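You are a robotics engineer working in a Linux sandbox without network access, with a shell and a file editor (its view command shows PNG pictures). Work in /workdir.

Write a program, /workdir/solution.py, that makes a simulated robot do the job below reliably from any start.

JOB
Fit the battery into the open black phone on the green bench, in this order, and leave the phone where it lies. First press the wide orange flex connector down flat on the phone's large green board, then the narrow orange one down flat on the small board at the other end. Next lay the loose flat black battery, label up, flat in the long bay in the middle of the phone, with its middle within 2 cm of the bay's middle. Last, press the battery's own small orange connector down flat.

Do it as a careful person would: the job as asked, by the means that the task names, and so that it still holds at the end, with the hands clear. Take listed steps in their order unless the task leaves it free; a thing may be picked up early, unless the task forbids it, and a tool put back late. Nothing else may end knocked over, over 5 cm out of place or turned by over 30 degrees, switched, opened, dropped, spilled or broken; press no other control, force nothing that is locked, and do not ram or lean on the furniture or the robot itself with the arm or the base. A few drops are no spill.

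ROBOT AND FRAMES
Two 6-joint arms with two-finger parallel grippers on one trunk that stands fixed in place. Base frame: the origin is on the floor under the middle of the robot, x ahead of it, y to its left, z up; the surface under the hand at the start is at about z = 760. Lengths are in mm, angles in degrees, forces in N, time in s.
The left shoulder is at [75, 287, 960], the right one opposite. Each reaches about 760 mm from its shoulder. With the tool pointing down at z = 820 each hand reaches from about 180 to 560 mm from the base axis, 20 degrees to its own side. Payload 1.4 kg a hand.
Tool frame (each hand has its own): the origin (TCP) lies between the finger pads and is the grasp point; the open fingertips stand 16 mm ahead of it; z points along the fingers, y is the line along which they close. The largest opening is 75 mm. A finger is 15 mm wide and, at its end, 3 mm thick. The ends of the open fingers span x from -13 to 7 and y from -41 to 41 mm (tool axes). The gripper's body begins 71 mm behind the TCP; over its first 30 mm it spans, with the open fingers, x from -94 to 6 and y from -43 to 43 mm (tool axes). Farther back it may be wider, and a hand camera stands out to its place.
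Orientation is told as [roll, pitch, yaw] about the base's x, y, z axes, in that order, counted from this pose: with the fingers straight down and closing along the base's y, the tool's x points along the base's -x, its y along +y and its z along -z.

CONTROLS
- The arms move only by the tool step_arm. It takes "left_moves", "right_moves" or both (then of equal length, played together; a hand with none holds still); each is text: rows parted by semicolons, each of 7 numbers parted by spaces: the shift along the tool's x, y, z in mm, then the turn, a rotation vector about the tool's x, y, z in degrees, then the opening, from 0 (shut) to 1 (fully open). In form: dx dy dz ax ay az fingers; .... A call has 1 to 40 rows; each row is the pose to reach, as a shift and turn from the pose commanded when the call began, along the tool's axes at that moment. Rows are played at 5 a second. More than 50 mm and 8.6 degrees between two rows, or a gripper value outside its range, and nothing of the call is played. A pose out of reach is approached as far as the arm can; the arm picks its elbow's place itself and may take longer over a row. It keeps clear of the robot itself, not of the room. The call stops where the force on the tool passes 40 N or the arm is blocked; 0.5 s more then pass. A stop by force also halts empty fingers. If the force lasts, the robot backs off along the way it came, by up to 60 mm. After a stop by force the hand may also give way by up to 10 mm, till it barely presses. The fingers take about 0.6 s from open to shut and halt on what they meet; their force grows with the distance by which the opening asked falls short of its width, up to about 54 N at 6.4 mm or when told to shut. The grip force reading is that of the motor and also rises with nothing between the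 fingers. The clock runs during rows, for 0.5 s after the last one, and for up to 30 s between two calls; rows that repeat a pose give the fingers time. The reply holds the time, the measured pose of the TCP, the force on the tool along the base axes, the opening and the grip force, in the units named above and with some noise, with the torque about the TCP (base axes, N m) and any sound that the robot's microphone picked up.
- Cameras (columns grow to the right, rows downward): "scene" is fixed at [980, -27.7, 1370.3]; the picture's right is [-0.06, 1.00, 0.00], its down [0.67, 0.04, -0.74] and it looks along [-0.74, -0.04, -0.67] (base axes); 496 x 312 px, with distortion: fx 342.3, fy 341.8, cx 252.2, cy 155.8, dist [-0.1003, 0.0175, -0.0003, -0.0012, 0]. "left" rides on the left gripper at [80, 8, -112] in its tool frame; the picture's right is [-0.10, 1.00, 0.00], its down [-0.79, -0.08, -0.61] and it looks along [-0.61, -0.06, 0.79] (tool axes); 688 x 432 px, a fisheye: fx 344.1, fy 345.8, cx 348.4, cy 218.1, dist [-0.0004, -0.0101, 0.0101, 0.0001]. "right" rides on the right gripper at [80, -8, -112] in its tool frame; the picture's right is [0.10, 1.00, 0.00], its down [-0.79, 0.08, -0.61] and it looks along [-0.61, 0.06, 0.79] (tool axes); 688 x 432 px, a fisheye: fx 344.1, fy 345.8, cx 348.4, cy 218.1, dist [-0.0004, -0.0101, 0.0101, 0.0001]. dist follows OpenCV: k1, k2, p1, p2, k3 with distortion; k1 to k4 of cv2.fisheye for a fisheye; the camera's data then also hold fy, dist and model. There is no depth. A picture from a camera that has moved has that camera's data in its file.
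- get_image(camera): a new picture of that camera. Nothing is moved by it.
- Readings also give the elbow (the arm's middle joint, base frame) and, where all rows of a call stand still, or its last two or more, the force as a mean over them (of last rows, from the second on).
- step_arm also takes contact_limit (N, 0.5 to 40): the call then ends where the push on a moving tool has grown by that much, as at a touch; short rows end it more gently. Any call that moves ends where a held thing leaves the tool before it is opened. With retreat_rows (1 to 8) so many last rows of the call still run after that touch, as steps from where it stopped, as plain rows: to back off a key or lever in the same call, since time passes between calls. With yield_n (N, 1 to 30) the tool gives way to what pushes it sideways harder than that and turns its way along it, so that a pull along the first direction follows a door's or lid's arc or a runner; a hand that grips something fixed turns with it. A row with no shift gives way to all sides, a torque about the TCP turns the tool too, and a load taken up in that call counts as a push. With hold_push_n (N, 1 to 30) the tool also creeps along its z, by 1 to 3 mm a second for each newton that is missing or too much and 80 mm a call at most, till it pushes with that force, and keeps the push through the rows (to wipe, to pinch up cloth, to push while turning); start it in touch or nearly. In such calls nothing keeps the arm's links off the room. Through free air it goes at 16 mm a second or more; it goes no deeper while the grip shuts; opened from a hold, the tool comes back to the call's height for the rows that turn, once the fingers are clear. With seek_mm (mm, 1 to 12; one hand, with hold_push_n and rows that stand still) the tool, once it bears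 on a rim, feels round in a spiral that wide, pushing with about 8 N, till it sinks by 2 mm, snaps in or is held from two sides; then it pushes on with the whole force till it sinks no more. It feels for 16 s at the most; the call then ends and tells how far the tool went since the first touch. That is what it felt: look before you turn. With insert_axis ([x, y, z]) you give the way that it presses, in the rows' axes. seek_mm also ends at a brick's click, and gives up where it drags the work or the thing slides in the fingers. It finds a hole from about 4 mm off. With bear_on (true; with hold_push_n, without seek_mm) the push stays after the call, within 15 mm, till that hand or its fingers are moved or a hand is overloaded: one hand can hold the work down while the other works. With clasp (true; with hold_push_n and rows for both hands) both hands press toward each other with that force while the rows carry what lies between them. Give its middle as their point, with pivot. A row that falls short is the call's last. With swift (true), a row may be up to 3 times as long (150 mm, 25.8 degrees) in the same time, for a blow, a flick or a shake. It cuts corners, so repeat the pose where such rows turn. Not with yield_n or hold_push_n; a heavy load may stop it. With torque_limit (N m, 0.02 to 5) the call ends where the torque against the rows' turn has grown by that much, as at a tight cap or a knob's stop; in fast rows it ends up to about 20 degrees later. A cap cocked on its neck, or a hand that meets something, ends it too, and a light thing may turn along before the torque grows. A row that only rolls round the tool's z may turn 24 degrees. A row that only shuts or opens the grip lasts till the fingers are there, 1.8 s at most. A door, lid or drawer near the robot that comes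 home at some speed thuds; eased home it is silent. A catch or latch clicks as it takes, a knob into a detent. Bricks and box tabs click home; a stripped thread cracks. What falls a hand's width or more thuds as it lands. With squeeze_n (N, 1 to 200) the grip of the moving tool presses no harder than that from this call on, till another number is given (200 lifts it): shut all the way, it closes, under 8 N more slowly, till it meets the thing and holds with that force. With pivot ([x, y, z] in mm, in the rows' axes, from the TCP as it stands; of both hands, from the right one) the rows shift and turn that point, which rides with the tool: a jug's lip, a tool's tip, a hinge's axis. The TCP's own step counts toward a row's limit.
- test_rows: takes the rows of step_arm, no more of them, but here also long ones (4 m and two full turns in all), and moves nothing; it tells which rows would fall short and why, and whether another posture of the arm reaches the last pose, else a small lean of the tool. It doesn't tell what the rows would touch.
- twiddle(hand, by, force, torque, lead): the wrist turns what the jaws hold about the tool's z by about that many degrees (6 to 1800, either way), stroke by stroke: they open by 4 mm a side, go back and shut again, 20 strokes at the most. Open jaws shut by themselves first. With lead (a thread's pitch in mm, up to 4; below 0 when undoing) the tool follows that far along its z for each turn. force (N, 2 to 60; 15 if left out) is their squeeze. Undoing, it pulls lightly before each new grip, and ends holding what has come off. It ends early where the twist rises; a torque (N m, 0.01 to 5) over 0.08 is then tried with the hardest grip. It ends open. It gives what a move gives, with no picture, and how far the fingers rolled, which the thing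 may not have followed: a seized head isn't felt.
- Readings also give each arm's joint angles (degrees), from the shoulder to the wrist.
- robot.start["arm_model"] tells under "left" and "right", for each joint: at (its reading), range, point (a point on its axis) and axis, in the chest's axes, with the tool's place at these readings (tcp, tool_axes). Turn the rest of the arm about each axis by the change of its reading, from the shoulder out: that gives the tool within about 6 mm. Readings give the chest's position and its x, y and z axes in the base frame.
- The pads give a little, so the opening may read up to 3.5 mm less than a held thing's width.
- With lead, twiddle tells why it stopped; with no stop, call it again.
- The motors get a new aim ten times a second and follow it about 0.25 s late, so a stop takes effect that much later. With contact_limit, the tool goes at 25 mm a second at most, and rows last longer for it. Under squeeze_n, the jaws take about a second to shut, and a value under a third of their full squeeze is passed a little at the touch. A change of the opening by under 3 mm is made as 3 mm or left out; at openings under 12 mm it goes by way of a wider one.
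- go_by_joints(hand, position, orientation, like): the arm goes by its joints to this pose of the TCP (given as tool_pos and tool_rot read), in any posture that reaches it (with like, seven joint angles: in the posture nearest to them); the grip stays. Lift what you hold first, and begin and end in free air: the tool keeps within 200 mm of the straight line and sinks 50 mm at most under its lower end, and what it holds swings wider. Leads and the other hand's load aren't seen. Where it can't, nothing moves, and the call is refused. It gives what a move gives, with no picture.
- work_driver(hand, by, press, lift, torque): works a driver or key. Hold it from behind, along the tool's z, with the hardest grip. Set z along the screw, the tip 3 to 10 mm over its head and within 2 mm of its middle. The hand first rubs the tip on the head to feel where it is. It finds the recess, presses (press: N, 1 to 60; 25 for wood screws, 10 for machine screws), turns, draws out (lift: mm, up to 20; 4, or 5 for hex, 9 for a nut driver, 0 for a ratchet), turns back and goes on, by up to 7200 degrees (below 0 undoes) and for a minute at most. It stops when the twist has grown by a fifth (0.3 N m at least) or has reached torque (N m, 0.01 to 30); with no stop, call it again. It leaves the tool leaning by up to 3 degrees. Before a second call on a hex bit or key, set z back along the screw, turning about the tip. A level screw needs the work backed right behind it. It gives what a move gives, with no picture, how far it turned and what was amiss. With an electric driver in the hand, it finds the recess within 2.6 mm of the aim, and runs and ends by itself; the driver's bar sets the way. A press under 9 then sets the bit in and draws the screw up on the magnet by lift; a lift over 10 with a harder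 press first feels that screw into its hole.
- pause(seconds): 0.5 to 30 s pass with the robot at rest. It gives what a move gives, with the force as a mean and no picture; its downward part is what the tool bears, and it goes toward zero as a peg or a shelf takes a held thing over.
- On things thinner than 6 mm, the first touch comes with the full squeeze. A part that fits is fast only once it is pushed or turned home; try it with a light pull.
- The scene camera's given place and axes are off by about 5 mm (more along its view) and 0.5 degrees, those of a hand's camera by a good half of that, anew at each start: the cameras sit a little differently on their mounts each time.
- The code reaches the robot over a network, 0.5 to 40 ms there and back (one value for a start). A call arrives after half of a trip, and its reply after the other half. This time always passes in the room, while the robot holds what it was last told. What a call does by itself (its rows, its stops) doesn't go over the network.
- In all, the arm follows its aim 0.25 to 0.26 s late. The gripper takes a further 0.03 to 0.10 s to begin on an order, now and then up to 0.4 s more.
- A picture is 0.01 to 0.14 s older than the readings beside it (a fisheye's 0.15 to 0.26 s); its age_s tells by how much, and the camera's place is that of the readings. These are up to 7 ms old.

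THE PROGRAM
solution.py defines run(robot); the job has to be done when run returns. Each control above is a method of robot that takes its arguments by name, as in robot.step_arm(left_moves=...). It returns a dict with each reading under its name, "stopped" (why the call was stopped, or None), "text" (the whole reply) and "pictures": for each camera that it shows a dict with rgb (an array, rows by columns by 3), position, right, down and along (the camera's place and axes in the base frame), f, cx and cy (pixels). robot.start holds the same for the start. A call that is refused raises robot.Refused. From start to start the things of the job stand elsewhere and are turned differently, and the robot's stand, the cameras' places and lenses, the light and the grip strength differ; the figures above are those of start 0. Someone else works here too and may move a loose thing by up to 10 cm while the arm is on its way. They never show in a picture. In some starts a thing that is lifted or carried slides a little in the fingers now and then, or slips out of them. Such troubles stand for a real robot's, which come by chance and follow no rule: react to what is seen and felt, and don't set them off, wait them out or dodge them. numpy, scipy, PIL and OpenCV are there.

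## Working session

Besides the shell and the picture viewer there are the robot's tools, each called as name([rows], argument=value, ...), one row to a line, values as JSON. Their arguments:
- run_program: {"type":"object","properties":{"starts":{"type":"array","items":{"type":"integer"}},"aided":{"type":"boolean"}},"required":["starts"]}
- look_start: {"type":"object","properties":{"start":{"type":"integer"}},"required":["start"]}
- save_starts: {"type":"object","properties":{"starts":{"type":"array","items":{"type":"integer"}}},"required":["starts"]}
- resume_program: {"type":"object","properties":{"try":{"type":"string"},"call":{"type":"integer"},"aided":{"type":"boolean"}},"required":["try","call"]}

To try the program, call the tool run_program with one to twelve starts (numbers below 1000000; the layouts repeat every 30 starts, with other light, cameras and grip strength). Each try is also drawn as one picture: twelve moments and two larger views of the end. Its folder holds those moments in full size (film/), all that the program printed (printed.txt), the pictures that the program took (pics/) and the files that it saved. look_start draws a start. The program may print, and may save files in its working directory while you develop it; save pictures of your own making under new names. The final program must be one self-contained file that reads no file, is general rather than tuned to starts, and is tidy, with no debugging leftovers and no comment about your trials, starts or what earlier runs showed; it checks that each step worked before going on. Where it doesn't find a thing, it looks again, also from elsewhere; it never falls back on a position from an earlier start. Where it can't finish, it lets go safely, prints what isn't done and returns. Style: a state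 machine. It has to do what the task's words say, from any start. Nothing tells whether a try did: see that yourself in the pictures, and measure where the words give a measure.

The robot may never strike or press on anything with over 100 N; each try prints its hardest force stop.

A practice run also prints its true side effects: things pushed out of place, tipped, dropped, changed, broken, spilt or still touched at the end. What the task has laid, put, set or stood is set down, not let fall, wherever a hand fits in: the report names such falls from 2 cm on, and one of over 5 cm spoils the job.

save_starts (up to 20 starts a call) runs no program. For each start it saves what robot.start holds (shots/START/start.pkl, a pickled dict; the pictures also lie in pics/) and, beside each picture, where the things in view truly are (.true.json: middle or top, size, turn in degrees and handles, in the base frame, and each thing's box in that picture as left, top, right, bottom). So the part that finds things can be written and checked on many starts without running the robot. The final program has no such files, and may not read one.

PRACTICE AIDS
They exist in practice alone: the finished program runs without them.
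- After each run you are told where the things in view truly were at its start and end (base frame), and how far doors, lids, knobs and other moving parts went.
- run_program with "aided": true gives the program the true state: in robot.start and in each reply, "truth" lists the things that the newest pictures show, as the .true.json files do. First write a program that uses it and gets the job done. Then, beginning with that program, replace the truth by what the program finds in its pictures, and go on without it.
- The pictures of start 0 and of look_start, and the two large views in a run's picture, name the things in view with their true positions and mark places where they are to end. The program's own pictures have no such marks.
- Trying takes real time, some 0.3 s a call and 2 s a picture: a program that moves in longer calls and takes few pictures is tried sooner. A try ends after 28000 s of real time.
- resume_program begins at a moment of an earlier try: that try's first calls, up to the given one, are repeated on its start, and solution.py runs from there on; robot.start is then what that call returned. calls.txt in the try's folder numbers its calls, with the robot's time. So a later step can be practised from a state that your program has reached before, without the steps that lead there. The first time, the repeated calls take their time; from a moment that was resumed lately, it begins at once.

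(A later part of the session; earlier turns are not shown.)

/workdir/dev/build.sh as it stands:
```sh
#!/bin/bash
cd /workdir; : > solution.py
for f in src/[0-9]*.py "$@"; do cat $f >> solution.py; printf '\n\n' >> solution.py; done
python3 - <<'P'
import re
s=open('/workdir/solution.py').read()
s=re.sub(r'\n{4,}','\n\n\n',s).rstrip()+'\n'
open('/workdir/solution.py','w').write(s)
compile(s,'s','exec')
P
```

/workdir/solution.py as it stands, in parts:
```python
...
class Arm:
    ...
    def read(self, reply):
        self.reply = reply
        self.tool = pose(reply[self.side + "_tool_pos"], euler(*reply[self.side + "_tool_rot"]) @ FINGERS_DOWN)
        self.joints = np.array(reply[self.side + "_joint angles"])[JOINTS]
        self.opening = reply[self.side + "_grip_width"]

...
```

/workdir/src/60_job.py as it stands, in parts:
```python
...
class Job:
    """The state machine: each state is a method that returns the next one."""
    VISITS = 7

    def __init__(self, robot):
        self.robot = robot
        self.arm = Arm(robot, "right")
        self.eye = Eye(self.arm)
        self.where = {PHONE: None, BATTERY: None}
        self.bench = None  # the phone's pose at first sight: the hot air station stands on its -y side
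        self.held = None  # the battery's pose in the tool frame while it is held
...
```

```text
truly, at the start (base frame, mm): wide flex connector middle [500.0, -107.0, 770.0], turned to 24.1 degrees (shut 0.0, open 100.0); narrow flex connector middle [432.0, -184.0, 770.0], turned to 22.0 degrees (shut 0.0, open 100.0); phone battery middle [597.0, -41.0, 762.0], turned -135.0 degrees; open black phone middle [473.0, -131.0, 766.0], turned -136.0 degrees; insulating tape roll middle [376.0, -332.0, 768.0], turned -135.0 degrees; antenna lead middle [286.0, -228.0, 761.0]; pry stick middle [379.0, -367.0, 762.0], turned -29.0 degrees; charging board middle [417.0, -176.0, 767.0], turned -136.0 degrees; screw tray middle [303.0, -380.0, 769.0], turned -135.0 degrees; packed screen guard middle [475.0, -129.0, 761.0], turned -136.0 degrees; cross-head precision screwdriver middle [370.0, -476.0, 767.0], turned -140.0 degrees; opening pick middle [293.0, -476.0, 761.0], turned -135.0 degrees; star precision screwdriver middle [393.0, -505.0, 767.0], turned -136.0 degrees; main board middle [513.0, -93.0, 768.0], turned -138.0 degrees; opening pick middle [272.0, -503.0, 761.0], turned -85.0 degrees; flat precision screwdriver middle [416.0, -533.0, 767.0], turned -132.0 degrees
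truly, at the end (base frame, mm): wide flex connector middle [502.0, -106.0, 768.0], turned to 1.5 degrees (shut 0.0, open 100.0); narrow flex connector middle [434.0, -184.0, 768.0], turned to 1.6 degrees (shut 0.0, open 100.0); phone battery middle [463.0, -141.0, 769.0], turned -136.0 degrees; open black phone middle [474.0, -131.0, 766.0], turned -136.0 degrees; battery connector middle [516.0, -123.0, 769.0], turned to -0.0 degrees (shut 0.0, open 100.0); station power switch middle [627.0, -132.0, 859.0], turned to -11.0 degrees (shut -11.0, open 11.0); main board middle [515.0, -92.0, 767.0], turned -138.0 degrees; power key middle [515.0, -146.0, 766.0], slid to -0.0 (shut 0.0, open 1.0); air dial middle [619.0, -127.0, 800.0], turned to 135.0 degrees (shut 0.0, open 270.0); packed screen guard middle [476.0, -129.0, 761.0], turned -136.0 degrees; heat dial middle [654.0, -92.0, 800.0], turned to 135.0 degrees (shut 0.0, open 270.0); charging board middle [419.0, -176.0, 767.0], turned -136.0 degrees; front camera module middle [438.0, -225.0, 762.0], turned -135.0 degrees; hot air station middle [759.0, -176.0, 844.0], turned -135.0 degrees; insulating tape roll middle [376.0, -332.0, 768.0], turned -135.0 degrees; antenna lead middle [286.0, -228.0, 761.0]
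truly, parts that move: wide flex connector turns from 0 (shut) to 100 (open) degrees: 24.1 at the start, 1.2 to 24.1 on the way, 1.5 at the end; narrow flex connector turns from 0 (shut) to 100 (open) degrees: 22 at the start, 0.2 to 22 on the way, 1.6 at the end; station power switch turns from -11 (shut) to 11 (open) degrees: -11 at the start, -11 to -11 on the way, -11 at the end; air dial turns from 0 (shut) to 270 (open) degrees: 135 at the start, 135 to 135 on the way, 135 at the end; heat dial turns from 0 (shut) to 270 (open) degrees: 135 at the start, 135 to 135 on the way, 135 at the end; spare socket switch turns from -11 (shut) to 11 (open) degrees: -11 at the start, -11 to -11 on the way, -11 at the end; charger socket switch turns from -11 (shut) to 11 (open) degrees: 11 at the start, 11 to 11 on the way, 11 at the end; tweezer arm turns from 0 (shut) to 4 (open) degrees: -0 at the start, -0 to -0 on the way, -0 at the end
Trouble at lay_battery: a move ended early (stopped in row 15 (right hand): the held thing left the tool; the commanded pose is now the measured one).
Trouble at grasp_battery: a move ended early (stopped in row 5 (right hand): the held thing left the tool; the commanded pose is now the measured one).
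Trouble at grasp_battery: a move ended early (stopped in row 5 (right hand): the held thing left the tool; the commanded pose is now the measured one).
The battery is fitted.

start 130: the program ran to its end; ended at 144 s after 121 calls; force stops 0; side effects: none; picture: runs/030_start130/film.png
truly, at the start (base frame, mm): wide flex connector middle [465.0, -142.0, 770.0], turned to 24.1 degrees (shut 0.0, open 100.0); narrow flex connector middle [397.0, -219.0, 770.0], turned to 22.0 degrees (shut 0.0, open 100.0); phone battery middle [528.0, -27.0, 762.0], turned -135.0 degrees; open black phone middle [437.0, -167.0, 766.0], turned -136.0 degrees; front camera module middle [402.0, -260.0, 762.0], turned -135.0 degrees; charging board middle [382.0, -212.0, 767.0], turned -136.0 degrees; packed screen guard middle [440.0, -165.0, 761.0], turned -136.0 degrees; main board middle [478.0, -128.0, 768.0], turned -138.0 degrees; station power switch middle [591.0, -167.0, 859.0], turned to -11.0 degrees (shut -11.0, open 11.0); insulating tape roll middle [341.0, -367.0, 768.0], turned -135.0 degrees; air dial middle [584.0, -163.0, 800.0], turned to 135.0 degrees (shut 0.0, open 270.0); antenna lead middle [251.0, -263.0, 761.0]; pry stick middle [344.0, -403.0, 762.0], turned -29.0 degrees; heat dial middle [619.0, -128.0, 800.0], turned to 135.0 degrees (shut 0.0, open 270.0); screw tray middle [268.0, -416.0, 769.0], turned -135.0 degrees; USB plug middle [446.0, 152.0, 745.0], turned -47.0 degrees
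truly, at the end (base frame, mm): wide flex connector middle [465.0, -142.0, 768.0], turned to 1.4 degrees (shut 0.0, open 100.0); narrow flex connector middle [396.0, -219.0, 768.0], turned to 1.5 degrees (shut 0.0, open 100.0); phone battery middle [426.0, -177.0, 769.0], turned -136.0 degrees; open black phone middle [437.0, -167.0, 766.0], turned -137.0 degrees; battery connector middle [479.0, -158.0, 769.0], turned to -0.0 degrees (shut 0.0, open 100.0); station power switch middle [591.0, -167.0, 859.0], turned to -11.0 degrees (shut -11.0, open 11.0); main board middle [478.0, -128.0, 767.0], turned -139.0 degrees; packed screen guard middle [440.0, -165.0, 761.0], turned -136.0 degrees; air dial middle [584.0, -163.0, 800.0], turned to 135.0 degrees (shut 0.0, open 270.0); heat dial middle [619.0, -128.0, 800.0], turned to 135.0 degrees (shut 0.0, open 270.0); charging board middle [381.0, -211.0, 767.0], turned -137.0 degrees; front camera module middle [402.0, -260.0, 762.0], turned -135.0 degrees; hot air station middle [723.0, -211.0, 844.0], turned -135.0 degrees; insulating tape roll middle [341.0, -367.0, 768.0], turned -135.0 degrees; antenna lead middle [251.0, -263.0, 761.0]; back cover middle [590.0, -392.0, 761.0], turned -132.0 degrees
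truly, parts that move: wide flex connector turns from 0 (shut) to 100 (open) degrees: 24.1 at the start, 1.2 to 24.1 on the way, 1.4 at the end; narrow flex connector turns from 0 (shut) to 100 (open) degrees: 22 at the start, 0.3 to 22 on the way, 1.5 at the end; station power switch turns from -11 (shut) to 11 (open) degrees: -11 at the start, -11 to -11 on the way, -11 at the end; air dial turns from 0 (shut) to 270 (open) degrees: 135 at the start, 135 to 135 on the way, 135 at the end; heat dial turns from 0 (shut) to 270 (open) degrees: 135 at the start, 135 to 135 on the way, 135 at the end; spare socket switch turns from -11 (shut) to 11 (open) degrees: -11 at the start, -11 to -11 on the way, -11 at the end; tweezer arm turns from 0 (shut) to 4 (open) degrees: -0 at the start, -0 to -0 on the way, -0 at the end; battery connector turns from 0 (shut) to 100 (open) degrees: 55 at the start, -0 to 55 on the way, -0 at the end
The battery is fitted.

start 131: the program ran to its end; ended at 141 s after 121 calls; force stops 0; side effects: none; picture: runs/030_start131/film.png
truly, at the start (base frame, mm): wide flex connector middle [465.0, -71.0, 770.0], turned to 24.1 degrees (shut 0.0, open 100.0); narrow flex connector middle [397.0, -148.0, 770.0], turned to 22.0 degrees (shut 0.0, open 100.0); phone battery middle [518.0, 61.0, 762.0], turned -135.0 degrees; open black phone middle [437.0, -96.0, 766.0], turned -136.0 degrees; charging board middle [382.0, -141.0, 767.0], turned -136.0 degrees; front camera module middle [402.0, -189.0, 762.0], turned -135.0 degrees; packed screen guard middle [440.0, -94.0, 761.0], turned -136.0 degrees; antenna lead middle [251.0, -192.0, 761.0]; insulating tape roll middle [341.0, -296.0, 768.0], turned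 -135.0 degrees; main board middle [478.0, -57.0, 768.0], turned -138.0 degrees; pry stick middle [344.0, -332.0, 762.0], turned -29.0 degrees; station power switch middle [591.0, -96.0, 859.0], turned to -11.0 degrees (shut -11.0, open 11.0); screw tray middle [268.0, -345.0, 769.0], turned -135.0 degrees; air dial middle [584.0, -92.0, 800.0], turned to 135.0 degrees (shut 0.0, open 270.0); USB plug middle [446.0, 223.0, 745.0], turned -47.0 degrees; cross-head precision screwdriver middle [335.0, -441.0, 767.0], turned -140.0 degrees
truly, at the end (base frame, mm): wide flex connector middle [467.0, -70.0, 768.0], turned to 1.4 degrees (shut 0.0, open 100.0); narrow flex connector middle [398.0, -148.0, 768.0], turned to 1.5 degrees (shut 0.0, open 100.0); phone battery middle [428.0, -106.0, 769.0], turned -137.0 degrees; open black phone middle [439.0, -96.0, 766.0], turned -136.0 degrees; battery connector middle [481.0, -88.0, 769.0], turned to -0.0 degrees (shut 0.0, open 100.0); station power switch middle [591.0, -96.0, 859.0], turned to -11.0 degrees (shut -11.0, open 11.0); main board middle [479.0, -57.0, 767.0], turned -138.0 degrees; air dial middle [584.0, -92.0, 800.0], turned to 135.0 degrees (shut 0.0, open 270.0); packed screen guard middle [440.0, -94.0, 761.0], turned -136.0 degrees; heat dial middle [619.0, -57.0, 800.0], turned to 135.0 degrees (shut 0.0, open 270.0); charging board middle [383.0, -140.0, 767.0], turned -136.0 degrees; front camera module middle [402.0, -189.0, 762.0], turned -135.0 degrees; hot air station middle [723.0, -141.0, 844.0], turned -135.0 degrees; insulating tape roll middle [341.0, -296.0, 768.0], turned -135.0 degrees; antenna lead middle [251.0, -192.0, 761.0]; back cover middle [590.0, -322.0, 761.0], turned -132.0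 degrees
truly, parts that move: wide flex connector turns from 0 (shut) to 100 (open) degrees: 24.1 at the start, 1.2 to 24.1 on the way, 1.4 at the end; narrow flex connector turns from 0 (shut) to 100 (open) degrees: 22 at the start, 0.3 to 22 on the way, 1.5 at the end; station power switch turns from -11 (shut) to 11 (open) degrees: -11 at the start, -11 to -11 on the way, -11 at the end; air dial turns from 0 (shut) to 270 (open) degrees: 135 at the start, 135 to 135 on the way, 135 at the end; heat dial turns from 0 (shut) to 270 (open) degrees: 135 at the start, 135 to 135 on the way, 135 at the end; spare socket switch turns from -11 (shut) to 11 (open) degrees: -11 at the start, -11 to -11 on the way, -11 at the end; charger socket switch turns from -11 (shut) to 11 (open) degrees: 11 at the start, 11 to 11 on the way, 11 at the end; tweezer arm turns from 0 (shut) to 4 (open) degrees: -0 at the start, -0 to -0 on the way, -0 at the end
The battery is fitted.
```

```bash
cd /workdir; for s in 123 129; do echo "## $s"; sed -n '/== grasp_battery/,/== check_battery/p' runs/030_start$s/trace.txt | cut -c1-130 | sed -E 's/ +/ /g'; done; python3 - <<'P'
import pickle
def load(p):
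    f=open(p,'rb');L=[]
    while True:
        try:L.append(pickle.load(f))
        except EOFError:break
    return L
for s in (123,129,120,122):
    L=load('/workdir/runs/030_start%d/log.pkl'%s)
    print(s,[(n,r['right_grip_width'],r['right_gripper_force']) for n,name,k,r in L if name=='step_arm' and (k.get('squeeze_n') or r['stopped'])])
P
```

```text
## 123
58 == grasp_battery open 74.9
 60 B tip [ 0.2 -1. 46.5] lean [ -0.5 -22.4 0.2] sh 0.94 n 236 
 64 B tip [-3. -0.3 9.7] lean [ 0.1 -21.7 -0. ] sh 0.92 n 231 
 66 B tip [-4. -0.3 0.8] lean [ 0. -21.7 0. ] sh 0.93 n 233 
 68 B tip [-4. -0. 0.6] lean [ -0.1 -21.8 0.4] sh 0.88 n 193 
 [69] STOPPED stopped in row 5 (right hand): the held thing left the tool; the commanded pose is now the measured one
69 == recover open 40.5
72 == find_battery open 75.0
 75 find B 482.6 91.7 767.5 0.8 -3.2 45.0 sh 0.80 n 202
75 == grasp_battery open 75.0
 77 B tip [-0.3 -1.6 46.9] lean [ -0.2 -22.4 0. ] sh 0.79 n 199 
 80 B tip [-2.3 -1.1 11. ] lean [ 0.1 -21.8 0.2] sh 0.80 n 202 
 83 B tip [-3.7 -0.1 0.9] lean [ 0.4 -21.9 -0.2] sh 0.82 n 207 
 85 B tip [-4. -0. 0.9] lean [ 0.3 -21.9 0.4] sh 0.87 n 193 
86 == lay_battery open 61.9
 87 B tip [-4. -0. 0.9] lean [ 0.2 -21.8 0.4] sh 0.80 n 176 
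 89 B tip [-4.4 -0.1 1.2] lean [ 0.3 -21.7 0.5] sh 0.93 n 137 
 89 P tip [-21.3 0.6 26. ] lean [ 0.5 -20.9 0.4] sh 0.94 n 238 bay: -3.2 0.6 19.7 0.1 0.9 -0.1
 92 B tip [-4.3 -0.1 1.1] lean [ 0.3 -21.8 0.5] sh 0.93 n 136 
 92 P tip [-19.4 0.5 16.1] lean [ 0.6 -21. 0.4] sh 0.92 n 269 bay: -1.4 0.5 9.9 0.3 0.7 0.0
 95 B tip [-4.3 -0. 1.1] lean [ 0.3 -21.8 0.5] sh 0.93 n 136 
 95 P tip [-18.2 1.1 11.9] lean [ 0.8 -21.4 0.5] sh 0.93 n 287 bay: -0.3 1.1 5.8 0.4 0.4 0.2
 98 B tip [-4.3 -0.1 1.1] lean [ 0.3 -21.8 0.5] sh 0.93 n 136 
 98 P tip [-18.6 -0.8 11.9] lean [ 0.1 -21.3 0.8] sh 0.93 n 304 bay: -0.7 -0.7 5.8 -0.2 0.5 0.2
 101 B tip [-4.3 -0.1 1.1] lean [ 0.3 -21.8 0.5] sh 0.92 n 135 
 101 P tip [-18.3 0.5 12.2] lean [ 0.6 -21.4 0.8] sh 0.94 n 296 bay: -0.3 0.6 6.0 0.2 0.4 0.4
103 == check_battery open 75.0
## 129
59 == grasp_battery open 75.0
 61 B tip [-3.4 -1.4 45.9] lean [ -0.5 -30.1 -0.2] sh 0.95 n 238 
 65 B tip [-3.3 1.2 9. ] lean [ 0.4 -29.8 -0.3] sh 0.95 n 239 
 68 B tip [-1.3 -0.4 1.1] lean [ -0.2 -30.6 0. ] sh 0.90 n 226 
 71 B tip [-3.8 0.4 3.6] lean [ -0.1 -30.1 0.2] sh 0.92 n 231 
 74 B tip [-3.4 0.2 1.3] lean [ -0.1 -30.2 -0.1] sh 0.92 n 231 
 76 B tip [-3. 0. 1.] lean [ 0. -30.3 -0. ] sh 0.93 n 206 
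77 == lay_battery open 62.0
 78 B tip [-3. 0. 1.] lean [ 0.1 -30.3 0. ] sh 0.85 n 187 
 [79] STOPPED stopped in row 15 (right hand): the held thing left the tool; the commanded pose is now the measured one
79 == recover open 33.4
82 == find_battery open 75.0
 85 find B 522.6 -88.6 767.7 2.7 0.8 41.5 sh 0.85 n 153
85 == grasp_battery open 75.0
 87 B tip [-4.5 3.8 39.8] lean [ 0.2 -19.6 0.1] sh 0.90 n 133 
 90 B tip [-3.8 2.4 12.7] lean [ -0.2 -19.4 0.2] sh 0.93 n 136 
 93 B tip [-4.2 0.4 -0.4] lean [ 0.1 -20.7 0.1] sh 0.92 n 135 
 95 B tip [-3.7 -0.5 1.7] lean [ -0.1 -20.6 0. ] sh 0.91 n 134 
 97 B tip [-3.8 0. 1.9] lean [ -0.1 -20.6 0.1] sh 0.90 n 133 
 [98] STOPPED stopped in row 5 (right hand): the held thing left the tool; the commanded pose is now the measured one
98 == recover open 50.4
101 == find_battery open 74.5
 104 find B 521.1 -90.0 768.1 2.7 1.0 40.9 sh 0.86 n 132
104 == grasp_battery open 74.5
 106 B tip [-3.8 3.3 41.5] lean [ -0.1 -19.5 0.1] sh 0.93 n 136 
 110 B tip [-4.3 1.2 13.7] lean [ 0.4 -19.7 0.1] sh 0.93 n 136 
 112 B tip [-5.1 1. 1.7] lean [ -0.4 -20.3 0. ] sh 0.93 n 136 
 114 B tip [-4.5 0. 0.9] lean [ -0.4 -20.6 0.2] sh 0.92 n 135 
 [115] STOPPED stopped in row 5 (right hand): the held thing left the tool; the commanded pose is now the measured one
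115 == recover open 47.5
118 == find_battery open 75.0
 121 find B 518.4 -91.2 768.3 2.6 1.1 41.9 sh 0.83 n 130
121 == grasp_battery open 75.0
 123 B tip [-4. 3. 39.9] lean [ -0.3 -19.4 0. ] sh 0.91 n 134 
 127 B tip [-2.7 2.1 11.5] lean [ -0.3 -19.9 0.2] sh 0.93 n 137 
 130 B tip [-3.1 -0.2 0.7] lean [ -0.5 -20.8 0.2] sh 0.93 n 137 
 132 B tip [-3.7 0. 0. ] lean [ -0.5 -20.8 0.2] sh 0.93 n 136 
133 == lay_battery open 62.1
 134 B tip [-3.7 0. 0. ] lean [ -0.6 -20.8 0.2] sh 0.91 n 134 
 136 B tip [-3.7 0. 0. ] lean [ -0.4 -20.8 0.2] sh 0.92 n 135 
 136 P tip [-20.2 -1.1 25.1] lean [ -0.8 -20. -0.3] sh 0.96 n 238 bay: -2.8 -1.1 20.0 -0.4 0.8 -0.6
 139 B tip [-3.7 0. 0. ] lean [ -0.5 -20.8 0.2] sh 0.93 n 136 
 139 P tip [-18.3 1.2 14.8] lean [ 0.1 -20.1 0.2] sh 0.93 n 272 bay: -0.9 1.2 9.7 0.5 0.7 0.2
 142 B tip [-3.7 0. 0.1] lean [ -0.5 -20.8 0.2] sh 0.93 n 136 
 142 P tip [-18.1 0.6 17.5] lean [ -0.1 -20.2 0.2] sh 0.94 n 280 bay: -0.7 0.6 12.4 0.4 0.6 0.1
 145 B tip [-3.6 0. -0. ] lean [ -0.4 -20.9 0.1] sh 0.92 n 135 
 145 P tip [-17.4 0.6 11.5] lean [ -0. -20.2 -0.2] sh 0.94 n 311 bay: -0.0 0.5 6.5 0.4 0.7 -0.1
 148 B tip [-3.7 0. 0. ] lean [ -0.4 -20.9 0.2] sh 0.93 n 136 
 148 P tip [-19.3 0.3 12.4] lean [ -0.2 -19.8 0.1] sh 0.94 n 308 bay: -1.9 0.3 7.3 0.3 1.1 0.0
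 151 B tip [-3.7 0. 0. ] lean [ -0.5 -20.8 0.1] sh 0.92 n 135 
 151 P tip [-17.6 -0.3 12.5] lean [ -0.3 -20.2 0.1] sh 0.94 n 317 bay: -0.2 -0.4 7.4 0.2 0.7 -0.0
153 == check_battery open 75.0
123 [(67, 61.9, 29.9), (69, 40.5, 0.1), (84, 61.9, 28.2)]
129 [(75, 62.0, 27.1), (79, 33.4, 0.0), (96, 62.0, 26.4), (98, 50.4, 0.0), (113, 62.1, 26.3), (115, 47.5, 0.0), (131, 62.1, 26.3)]
120 [(77, 62.1, 25.9)]
122 [(75, 62.1, 26.6)]
```

```bash
cd /workdir; sed -i 's/    VISITS = 7/    VISITS = 10/' src/60_job.py; dev/build.sh; cp solution.py /tmp/final_a.py; wc -l solution.py; awk 'length>120' solution.py; grep -nE "open\(|pickle|truth|print\(|trial|start [0-9]" solution.py; python3 - <<'P'
import ast,re
s=open('/workdir/solution.py').read();t=ast.parse(s)
names=[n.name for n in ast.walk(t) if isinstance(n,(ast.FunctionDef,ast.ClassDef))]+[x.id for n in t.body if isinstance(n,ast.Assign) for y in n.targets for x in ast.walk(y) if isinstance(x,ast.Name)]
print('unused:',[n for n in set(names) if len(re.findall(r'\b%s\b'%n,s))<2])
P
grep -n "#" solution.py
```

```text
1001 solution.py
654:                print(f"Giving up at {self.state.__name__}.")
659:                print(f"Trouble at {self.state.__name__}: {trouble}.")
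664:            print(f"Trouble while withdrawing: {trouble}.")
665:        print("Not done: " + "; ".join(STEPS[self.done:]) + "." if STEPS[self.done:] else "The battery is fitted.")
unused: []
16:# ---------------------------------------------------------------- geometry
17:# A pose is a 4 x 4 matrix in mm. The frame of the phone, and that of the battery, has its origin under the
18:# middle of the thing, x along it (toward the large board, or toward the battery's connector) and z up.
116:# ---------------------------------------------------------------- what the things look like
117:# A drawing lists its parts from the bottom up: colour, height of the outline, corners. A pair of heights
118:# stands for a block (foot, top). A part without a height is painted, but its outline is not relied on.
285:# ---------------------------------------------------------------- finding and fitting
385:# ---------------------------------------------------------------- the arm
388:TIP = np.array([6.5, 0.0, 16.0])  # the corner of the fingers that leads when they lean
389:STIFFNESS = np.radians([80.0, 80.0, 80.0, 10.0, 10.0, 10.0]) * 1000  # N mm for each degree that a joint trails
390:FRICTION = np.array([0.36, 0.9, 0.52, 0.38, 0.33, 0.3])  # degrees that a joint trails in free air
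391:SCATTER = np.array([0.1, 0.17, 0.18, 0.18, 0.1, 0.1])  # degrees by which a joint misses a small step
422:        self.limits[2, 0] = 26.0  # the elbow stays bent
559:# ---------------------------------------------------------------- the hand's camera
621:# ---------------------------------------------------------------- the job
625:RIM = 9.5  # the height of the phone's rim
626:FLAT = 6.5  # degrees: a connector that stands up less is down
640:        self.bench = None  # the phone's pose at first sight: the hot air station stands on its -y side
641:        self.held = None  # the battery's pose in the tool frame while it is held
642:        self.taken_at = None  # the tool's pose when it took the battery up
643:        self.lost = None  # the thing that did not show at the last look
645:        self.done = 0  # how many of the steps are done
672:    # ------------------------------------------------------------ states
842:    # ------------------------------------------------------------ moving
948:    # ------------------------------------------------------------ looking
```

run_program(starts=[132,133,134,135,136,137,138,139,140,141,142,143])

```text
start 132: the program ran to its end; ended at 139 s after 115 calls; force stops 0; side effects: none; picture: runs/031_start132/film.png
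truly, at the start (base frame, mm): wide flex connector middle [429.0, -36.0, 770.0], turned to 24.1 degrees (shut 0.0, open 100.0); narrow flex connector middle [362.0, -113.0, 770.0], turned to 22.0 degrees (shut 0.0, open 100.0); phone battery middle [471.0, 79.0, 762.0], turned -135.0 degrees; open black phone middle [402.0, -61.0, 766.0], turned -136.0 degrees; battery connector middle [521.0, 97.0, 769.0], turned to 55.0 degrees (shut 0.0, open 100.0); front camera module middle [367.0, -154.0, 762.0], turned -135.0 degrees; charging board middle [346.0, -106.0, 767.0], turned -136.0 degrees; insulating tape roll middle [306.0, -261.0, 768.0], turned -135.0 degrees; packed screen guard middle [404.0, -59.0, 761.0], turned -136.0 degrees; pry stick middle [309.0, -297.0, 762.0], turned -29.0 degrees; antenna lead middle [215.0, -157.0, 761.0]; main board middle [442.0, -22.0, 768.0], turned -138.0 degrees; screw tray middle [233.0, -310.0, 769.0], turned -135.0 degrees; air dial middle [549.0, -57.0, 800.0], turned to 135.0 degrees (shut 0.0, open 270.0); USB plug middle [410.0, 258.0, 745.0], turned -47.0 degrees; cross-head precision screwdriver middle [300.0, -406.0, 767.0], turned -140.0 degrees
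truly, at the end (base frame, mm): wide flex connector middle [430.0, -36.0, 768.0], turned to 1.4 degrees (shut 0.0, open 100.0); narrow flex connector middle [362.0, -113.0, 768.0], turned to 1.5 degrees (shut 0.0, open 100.0); phone battery middle [392.0, -71.0, 769.0], turned -137.0 degrees; open black phone middle [403.0, -61.0, 766.0], turned -136.0 degrees; battery connector middle [445.0, -53.0, 769.0], turned to -0.0 degrees (shut 0.0, open 100.0); station power switch middle [556.0, -61.0, 859.0], turned to -11.0 degrees (shut -11.0, open 11.0); main board middle [443.0, -22.0, 767.0], turned -138.0 degrees; power key middle [443.0, -76.0, 766.0], slid to -0.0 (shut 0.0, open 1.0); air dial middle [549.0, -57.0, 800.0], turned to 135.0 degrees (shut 0.0, open 270.0); packed screen guard middle [405.0, -58.0, 761.0], turned -136.0 degrees; heat dial middle [584.0, -22.0, 800.0], turned to 135.0 degrees (shut 0.0, open 270.0); charging board middle [347.0, -106.0, 767.0], turned -136.0 degrees; front camera module middle [367.0, -154.0, 762.0], turned -135.0 degrees; hot air station middle [688.0, -105.0, 844.0], turned -135.0 degrees; insulating tape roll middle [306.0, -261.0, 768.0], turned -135.0 degrees; antenna lead middle [215.0, -157.0, 761.0]
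truly, parts that move: wide flex connector turns from 0 (shut) to 100 (open) degrees: 24.1 at the start, 1.2 to 24.1 on the way, 1.4 at the end; narrow flex connector turns from 0 (shut) to 100 (open) degrees: 22 at the start, 0.3 to 22 on the way, 1.5 at the end; battery connector turns from 0 (shut) to 100 (open) degrees: 55 at the start, -0 to 55 on the way, -0 at the end; air dial turns from 0 (shut) to 270 (open) degrees: 135 at the start, 135 to 135 on the way, 135 at the end; spare socket switch turns from -11 (shut) to 11 (open) degrees: -11 at the start, -11 to -11 on the way, -11 at the end; station power switch turns from -11 (shut) to 11 (open) degrees: -11 at the start, -11 to -11 on the way, -11 at the end; tweezer arm turns from 0 (shut) to 4 (open) degrees: -0 at the start, -0 to -0 on the way, -0 at the end; heat dial turns from 0 (shut) to 270 (open) degrees: 135 at the start, 135 to 135 on the way, 135 at the end
The battery is fitted.

start 133: the program ran to its end; ended at 149 s after 123 calls; force stops 0; side effects: none; picture: runs/031_start133/film.png
truly, at the start (base frame, mm): wide flex connector middle [465.0, -71.0, 770.0], turned to 24.1 degrees (shut 0.0, open 100.0); narrow flex connector middle [397.0, -148.0, 770.0], turned to 22.0 degrees (shut 0.0, open 100.0); phone battery middle [544.0, 43.0, 762.0], turned -135.0 degrees; open black phone middle [437.0, -96.0, 766.0], turned -136.0 degrees; charging board middle [382.0, -141.0, 767.0], turned -136.0 degrees; front camera module middle [402.0, -189.0, 762.0], turned -135.0 degrees; packed screen guard middle [440.0, -94.0, 761.0], turned -136.0 degrees; antenna lead middle [251.0, -192.0, 761.0]; insulating tape roll middle [341.0, -296.0, 768.0], turned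 -135.0 degrees; main board middle [478.0, -57.0, 768.0], turned -138.0 degrees; pry stick middle [344.0, -332.0, 762.0], turned -29.0 degrees; station power switch middle [591.0, -96.0, 859.0], turned to -11.0 degrees (shut -11.0, open 11.0); screw tray middle [268.0, -345.0, 769.0], turned -135.0 degrees; air dial middle [584.0, -92.0, 800.0], turned to 135.0 degrees (shut 0.0, open 270.0); USB plug middle [446.0, 223.0, 745.0], turned -47.0 degrees; cross-head precision screwdriver middle [335.0, -441.0, 767.0], turned -140.0 degrees
truly, at the end (base frame, mm): wide flex connector middle [466.0, -71.0, 768.0], turned to 1.4 degrees (shut 0.0, open 100.0); narrow flex connector middle [397.0, -148.0, 768.0], turned to 1.5 degrees (shut 0.0, open 100.0); phone battery middle [427.0, -106.0, 769.0], turned -137.0 degrees; open black phone middle [438.0, -96.0, 766.0], turned -136.0 degrees; battery connector middle [480.0, -88.0, 769.0], turned to -0.0 degrees (shut 0.0, open 100.0); station power switch middle [591.0, -96.0, 859.0], turned to -11.0 degrees (shut -11.0, open 11.0); main board middle [478.0, -57.0, 767.0], turned -138.0 degrees; packed screen guard middle [440.0, -94.0, 761.0], turned -136.0 degrees; air dial middle [584.0, -92.0, 800.0], turned to 135.0 degrees (shut 0.0, open 270.0); charging board middle [382.0, -141.0, 767.0], turned -136.0 degrees; heat dial middle [619.0, -57.0, 800.0], turned to 135.0 degrees (shut 0.0, open 270.0); front camera module middle [402.0, -189.0, 762.0], turned -135.0 degrees; hot air station middle [723.0, -141.0, 844.0], turned -135.0 degrees; insulating tape roll middle [341.0, -296.0, 768.0], turned -135.0 degrees; antenna lead middle [251.0, -192.0, 761.0]; back cover middle [590.0, -322.0, 761.0], turned -132.0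 degrees
truly, parts that move: wide flex connector turns from 0 (shut) to 100 (open) degrees: 24.1 at the start, 1.2 to 24.1 on the way, 1.4 at the end; narrow flex connector turns from 0 (shut) to 100 (open) degrees: 22 at the start, 0.3 to 22 on the way, 1.5 at the end; station power switch turns from -11 (shut) to 11 (open) degrees: -11 at the start, -11 to -11 on the way, -11 at the end; air dial turns from 0 (shut) to 270 (open) degrees: 135 at the start, 135 to 135 on the way, 135 at the end; heat dial turns from 0 (shut) to 270 (open) degrees: 135 at the start, 135 to 135 on the way, 135 at the end; spare socket switch turns from -11 (shut) to 11 (open) degrees: -11 at the start, -11 to -11 on the way, -11 at the end; charger socket switch turns from -11 (shut) to 11 (open) degrees: 11 at the start, 11 to 11 on the way, 11 at the end; tweezer arm turns from 0 (shut) to 4 (open) degrees: -0 at the start, -0 to -0 on the way, -0 at the end
The battery is fitted.

start 134: the program ran to its end; ended at 150 s after 127 calls; force stops 0; side effects: none; picture: runs/031_start134/film.png
truly, at the start (base frame, mm): wide flex connector middle [500.0, -36.0, 770.0], turned to 24.1 degrees (shut 0.0, open 100.0); narrow flex connector middle [432.0, -113.0, 770.0], turned to 22.0 degrees (shut 0.0, open 100.0); phone battery middle [581.0, 113.0, 762.0], turned -135.0 degrees; open black phone middle [473.0, -61.0, 766.0], turned -136.0 degrees; charging board middle [417.0, -106.0, 767.0], turned -136.0 degrees; front camera module middle [438.0, -154.0, 762.0], turned -135.0 degrees; antenna lead middle [286.0, -157.0, 761.0]; insulating tape roll middle [376.0, -261.0, 768.0], turned -135.0 degrees; pry stick middle [379.0, -297.0, 762.0],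 turned -29.0 degrees; packed screen guard middle [475.0, -59.0, 761.0], turned -136.0 degrees; screw tray middle [303.0, -310.0, 769.0], turned -135.0 degrees; main board middle [513.0, -22.0, 768.0], turned -138.0 degrees; cross-head precision screwdriver middle [370.0, -406.0, 767.0], turned -140.0 degrees; station power switch middle [627.0, -61.0, 859.0], turned to -11.0 degrees (shut -11.0, open 11.0); USB plug middle [481.0, 258.0, 745.0], turned -47.0 degrees; opening pick middle [293.0, -405.0, 761.0], turned -135.0 degrees
truly, at the end (base frame, mm): wide flex connector middle [500.0, -36.0, 768.0], turned to 1.4 degrees (shut 0.0, open 100.0); narrow flex connector middle [431.0, -114.0, 768.0], turned to 1.6 degrees (shut 0.0, open 100.0); phone battery middle [464.0, -69.0, 768.0], turned -137.0 degrees; open black phone middle [472.0, -61.0, 766.0], turned -136.0 degrees; battery connector middle [517.0, -51.0, 769.0], turned to -0.0 degrees (shut 0.0, open 100.0); station power switch middle [627.0, -61.0, 859.0], turned to -11.0 degrees (shut -11.0, open 11.0); main board middle [513.0, -23.0, 767.0], turned -138.0 degrees; air dial middle [619.0, -57.0, 800.0], turned to 135.0 degrees (shut 0.0, open 270.0); packed screen guard middle [475.0, -59.0, 761.0], turned -137.0 degrees; heat dial middle [654.0, -22.0, 800.0], turned to 135.0 degrees (shut 0.0, open 270.0); charging board middle [416.0, -106.0, 767.0], turned -136.0 degrees; front camera module middle [437.0, -154.0, 762.0], turned -136.0 degrees; hot air station middle [759.0, -105.0, 844.0], turned -135.0 degrees; insulating tape roll middle [376.0, -261.0, 768.0], turned -135.0 degrees; antenna lead middle [286.0, -157.0, 761.0]; back cover middle [626.0, -286.0, 761.0], turned -132.0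 degrees
truly, parts that move: wide flex connector turns from 0 (shut) to 100 (open) degrees: 24.1 at the start, 1.2 to 24.1 on the way, 1.4 at the end; narrow flex connector turns from 0 (shut) to 100 (open) degrees: 22 at the start, 0.3 to 22 on the way, 1.6 at the end; station power switch turns from -11 (shut) to 11 (open) degrees: -11 at the start, -11 to -11 on the way, -11 at the end; air dial turns from 0 (shut) to 270 (open) degrees: 135 at the start, 135 to 135 on the way, 135 at the end; heat dial turns from 0 (shut) to 270 (open) degrees: 135 at the start, 135 to 135 on the way, 135 at the end; spare socket switch turns from -11 (shut) to 11 (open) degrees: -11 at the start, -11 to -11 on the way, -11 at the end; tweezer arm turns from 0 (shut) to 4 (open) degrees: -0 at the start, -0 to -0 on the way, -0 at the end; battery connector turns from 0 (shut) to 100 (open) degrees: 55 at the start, -0 to 55 on the way, -0 at the end
The battery is fitted.

start 135: the program ran to its end; ended at 160 s after 136 calls; force stops 0; side effects: none; picture: runs/031_start135/film.png
truly, at the start (base frame, mm): wide flex connector middle [394.0, -71.0, 770.0], turned to 24.1 degrees (shut 0.0, open 100.0); narrow flex connector middle [326.0, -148.0, 770.0], turned to 22.0 degrees (shut 0.0, open 100.0); phone battery middle [465.0, 38.0, 762.0], turned -135.0 degrees; open black phone middle [367.0, -96.0, 766.0], turned -136.0 degrees; main board middle [407.0, -57.0, 768.0], turned -138.0 degrees; USB plug middle [375.0, 223.0, 745.0], turned -47.0 degrees; charging board middle [311.0, -141.0, 767.0], turned -136.0 degrees; packed screen guard middle [369.0, -94.0, 761.0], turned -136.0 degrees; front camera module middle [332.0, -189.0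, 762.0], turned -135.0 degrees; phone charger middle [407.0, 253.0, 745.0], turned -47.0 degrees; station power switch middle [521.0, -96.0, 859.0], turned to -11.0 degrees (shut -11.0, open 11.0); antenna lead middle [180.0, -192.0, 761.0]; insulating tape roll middle [270.0, -296.0, 768.0], turned -135.0 degrees; air dial middle [513.0, -92.0, 800.0], turned to 135.0 degrees (shut 0.0, open 270.0); heat dial middle [548.0, -57.0, 800.0], turned to 135.0 degrees (shut 0.0, open 270.0); charger socket switch middle [380.0, 301.0, 739.0], turned to 11.0 degrees (shut -11.0, open 11.0)
truly, at the end (base frame, mm): wide flex connector middle [396.0, -70.0, 768.0], turned to 1.4 degrees (shut 0.0, open 100.0); narrow flex connector middle [327.0, -148.0, 768.0], turned to 1.5 degrees (shut 0.0, open 100.0); phone battery middle [357.0, -105.0, 769.0], turned -136.0 degrees; open black phone middle [368.0, -95.0, 766.0], turned -136.0 degrees; battery connector middle [410.0, -87.0, 769.0], turned to -0.0 degrees (shut 0.0, open 100.0); station power switch middle [521.0, -96.0, 859.0], turned to -11.0 degrees (shut -11.0, open 11.0); main board middle [409.0, -56.0, 767.0], turned -138.0 degrees; air dial middle [513.0, -92.0, 800.0], turned to 135.0 degrees (shut 0.0, open 270.0); packed screen guard middle [370.0, -94.0, 761.0], turned -136.0 degrees; heat dial middle [548.0, -57.0, 800.0], turned to 135.0 degrees (shut 0.0, open 270.0); charging board middle [312.0, -140.0, 767.0], turned -136.0 degrees; front camera module middle [332.0, -189.0, 762.0], turned -135.0 degrees; hot air station middle [653.0, -141.0, 844.0], turned -135.0 degrees; insulating tape roll middle [270.0, -296.0, 768.0], turned -135.0 degrees; spare socket switch middle [365.0, 317.0, 739.0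], turned to -11.0 degrees (shut -11.0, open 11.0); antenna lead middle [180.0, -192.0, 761.0]
truly, parts that move: wide flex connector turns from 0 (shut) to 100 (open) degrees: 24.1 at the start, 1.2 to 24.1 on the way, 1.4 at the end; narrow flex connector turns from 0 (shut) to 100 (open) degrees: 22 at the start, 0.3 to 22 on the way, 1.5 at the end; station power switch turns from -11 (shut) to 11 (open) degrees: -11 at the start, -11 to -11 on the way, -11 at the end; air dial turns from 0 (shut) to 270 (open) degrees: 135 at the start, 135 to 135 on the way, 135 at the end; heat dial turns from 0 (shut) to 270 (open) degrees: 135 at the start, 135 to 135 on the way, 135 at the end; charger socket switch turns from -11 (shut) to 11 (open) degrees: 11 at the start, 11 to 11 on the way, 11 at the end; spare socket switch turns from -11 (shut) to 11 (open) degrees: -11 at the start, -11 to -11 on the way, -11 at the end; tweezer arm turns from 0 (shut) to 4 (open) degrees: -0 at the start, -0 to -0 on the way, -0 at the end
Trouble at lay_battery: a move ended early (stopped in row 12 (right hand): the held thing left the tool; the commanded pose is now the measured one).
The battery is fitted.

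start 136: the program ran to its end; ended at 131 s after 105 calls; force stops 0; side effects: none; picture: runs/031_start136/film.png
truly, at the start (base frame, mm): wide flex connector middle [465.0, -71.0, 770.0], turned to 24.1 degrees (shut 0.0, open 100.0); narrow flex connector middle [397.0, -148.0, 770.0], turned to 22.0 degrees (shut 0.0, open 100.0); phone battery middle [528.0, 53.0, 762.0], turned -135.0 degrees; open black phone middle [437.0, -96.0, 766.0], turned -136.0 degrees; front camera module middle [402.0, -189.0, 762.0], turned -135.0 degrees; charging board middle [382.0, -141.0, 767.0], turned -136.0 degrees; insulating tape roll middle [341.0, -296.0, 768.0], turned -135.0 degrees; antenna lead middle [251.0, -192.0, 761.0]; pry stick middle [344.0, -332.0, 762.0], turned -29.0 degrees; packed screen guard middle [440.0, -94.0, 761.0], turned -136.0 degrees; screw tray middle [268.0, -345.0, 769.0], turned -135.0 degrees; main board middle [478.0, -57.0, 768.0], turned -138.0 degrees; cross-head precision screwdriver middle [335.0, -441.0, 767.0], turned -140.0 degrees; station power switch middle [591.0, -96.0, 859.0], turned to -11.0 degrees (shut -11.0, open 11.0); USB plug middle [446.0, 223.0, 745.0], turned -47.0 degrees; star precision screwdriver middle [358.0, -469.0, 767.0], turned -136.0 degrees
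truly, at the end (base frame, mm): wide flex connector middle [466.0, -71.0, 768.0], turned to 1.4 degrees (shut 0.0, open 100.0); narrow flex connector middle [398.0, -148.0, 768.0], turned to 1.5 degrees (shut 0.0, open 100.0); phone battery middle [428.0, -106.0, 769.0], turned -136.0 degrees; open black phone middle [439.0, -96.0, 766.0], turned -136.0 degrees; battery connector middle [481.0, -87.0, 769.0], turned to -0.0 degrees (shut 0.0, open 100.0); station power switch middle [591.0, -96.0, 859.0], turned to -11.0 degrees (shut -11.0, open 11.0); main board middle [479.0, -57.0, 767.0], turned -138.0 degrees; air dial middle [584.0, -92.0, 800.0], turned to 135.0 degrees (shut 0.0, open 270.0); packed screen guard middle [440.0, -94.0, 761.0], turned -136.0 degrees; heat dial middle [619.0, -57.0, 800.0], turned to 135.0 degrees (shut 0.0, open 270.0); charging board middle [383.0, -141.0, 767.0], turned -136.0 degrees; front camera module middle [402.0, -189.0, 762.0], turned -135.0 degrees; hot air station middle [723.0, -141.0, 844.0], turned -135.0 degrees; insulating tape roll middle [341.0, -296.0, 768.0], turned -135.0 degrees; antenna lead middle [251.0, -192.0, 761.0]; back cover middle [590.0, -322.0, 761.0], turned -132.0 degrees
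truly, parts that move: wide flex connector turns from 0 (shut) to 100 (open) degrees: 24.1 at the start, 1.2 to 24.1 on the way, 1.4 at the end; narrow flex connector turns from 0 (shut) to 100 (open) degrees: 22 at the start, 0.7 to 22 on the way, 1.5 at the end; station power switch turns from -11 (shut) to 11 (open) degrees: -11 at the start, -11 to -11 on the way, -11 at the end; spare socket switch turns from -11 (shut) to 11 (open) degrees: -11 at the start, -11 to -11 on the way, -11 at the end; air dial turns from 0 (shut) to 270 (open) degrees: 135 at the start, 135 to 135 on the way, 135 at the end; heat dial turns from 0 (shut) to 270 (open) degrees: 135 at the start, 135 to 135 on the way, 135 at the end; tweezer arm turns from 0 (shut) to 4 (open) degrees: -0 at the start, -0 to -0 on the way, -0 at the end; battery connector turns from 0 (shut) to 100 (open) degrees: 55 at the start, -0 to 55 on the way, -0 at the end
The battery is fitted.

start 137: the program ran to its end; ended at 173 s after 155 calls; force stops 0; side effects: none; picture: runs/031_start137/film.png
truly, at the start (base frame, mm): wide flex connector middle [500.0, -107.0, 770.0], turned to 24.1 degrees (shut 0.0, open 100.0); narrow flex connector middle [432.0, -184.0, 770.0], turned to 22.0 degrees (shut 0.0, open 100.0); phone battery middle [617.0, -78.0, 762.0], turned -135.0 degrees; open black phone middle [473.0, -131.0, 766.0], turned -136.0 degrees; charging board middle [417.0, -176.0, 767.0], turned -136.0 degrees; antenna lead middle [286.0, -228.0, 761.0]; insulating tape roll middle [376.0, -332.0, 768.0], turned -135.0 degrees; packed screen guard middle [475.0, -129.0, 761.0], turned -136.0 degrees; USB plug middle [481.0, 187.0, 745.0], turned -47.0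 degrees; pry stick middle [379.0, -367.0, 762.0], turned -29.0 degrees; screw tray middle [303.0, -380.0, 769.0], turned -135.0 degrees; main board middle [513.0, -93.0, 768.0], turned -138.0 degrees; phone charger middle [513.0, 217.0, 745.0], turned -47.0 degrees; station power switch middle [627.0, -132.0, 859.0], turned to -11.0 degrees (shut -11.0, open 11.0); charger socket switch middle [486.0, 266.0, 739.0], turned to 11.0 degrees (shut -11.0, open 11.0); spare socket switch middle [471.0, 282.0, 739.0], turned to -11.0 degrees (shut -11.0, open 11.0)
truly, at the end (base frame, mm): wide flex connector middle [499.0, -107.0, 768.0], turned to 1.4 degrees (shut 0.0, open 100.0); narrow flex connector middle [431.0, -185.0, 768.0], turned to 1.5 degrees (shut 0.0, open 100.0); phone battery middle [460.0, -143.0, 769.0], turned -136.0 degrees; open black phone middle [471.0, -133.0, 766.0], turned -136.0 degrees; battery connector middle [513.0, -124.0, 769.0], turned to 0.2 degrees (shut 0.0, open 100.0); station power switch middle [627.0, -132.0, 859.0], turned to -11.0 degrees (shut -11.0, open 11.0); main board middle [512.0, -94.0, 767.0], turned -138.0 degrees; packed screen guard middle [474.0, -130.0, 761.0], turned -136.0 degrees; air dial middle [619.0, -127.0, 800.0], turned to 135.0 degrees (shut 0.0, open 270.0); charging board middle [416.0, -177.0, 767.0], turned -136.0 degrees; heat dial middle [654.0, -92.0, 800.0], turned to 135.0 degrees (shut 0.0, open 270.0); front camera module middle [437.0, -225.0, 762.0], turned -136.0 degrees; hot air station middle [759.0, -176.0, 844.0], turned -135.0 degrees; insulating tape roll middle [376.0, -332.0, 768.0], turned -135.0 degrees; antenna lead middle [286.0, -228.0, 761.0]; back cover middle [626.0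, -357.0, 761.0], turned -132.0 degrees
truly, parts that move: wide flex connector turns from 0 (shut) to 100 (open) degrees: 24.1 at the start, 1.2 to 24.1 on the way, 1.4 at the end; narrow flex connector turns from 0 (shut) to 100 (open) degrees: 22 at the start, 0.4 to 22 on the way, 1.5 at the end; station power switch turns from -11 (shut) to 11 (open) degrees: -11 at the start, -11 to -11 on the way, -11 at the end; charger socket switch turns from -11 (shut) to 11 (open) degrees: 11 at the start, 11 to 11 on the way, 11 at the end; spare socket switch turns from -11 (shut) to 11 (open) degrees: -11 at the start, -11 to -11 on the way, -11 at the end; air dial turns from 0 (shut) to 270 (open) degrees: 135 at the start, 135 to 135 on the way, 135 at the end; heat dial turns from 0 (shut) to 270 (open) degrees: 135 at the start, 135 to 135 on the way, 135 at the end; tweezer arm turns from 0 (shut) to 4 (open) degrees: -0 at the start, -0 to -0 on the way, -0 at the end
The battery is fitted.

start 138: the program ran to its end; ended at 144 s after 123 calls; force stops 0; side effects: none; picture: runs/031_start138/film.png
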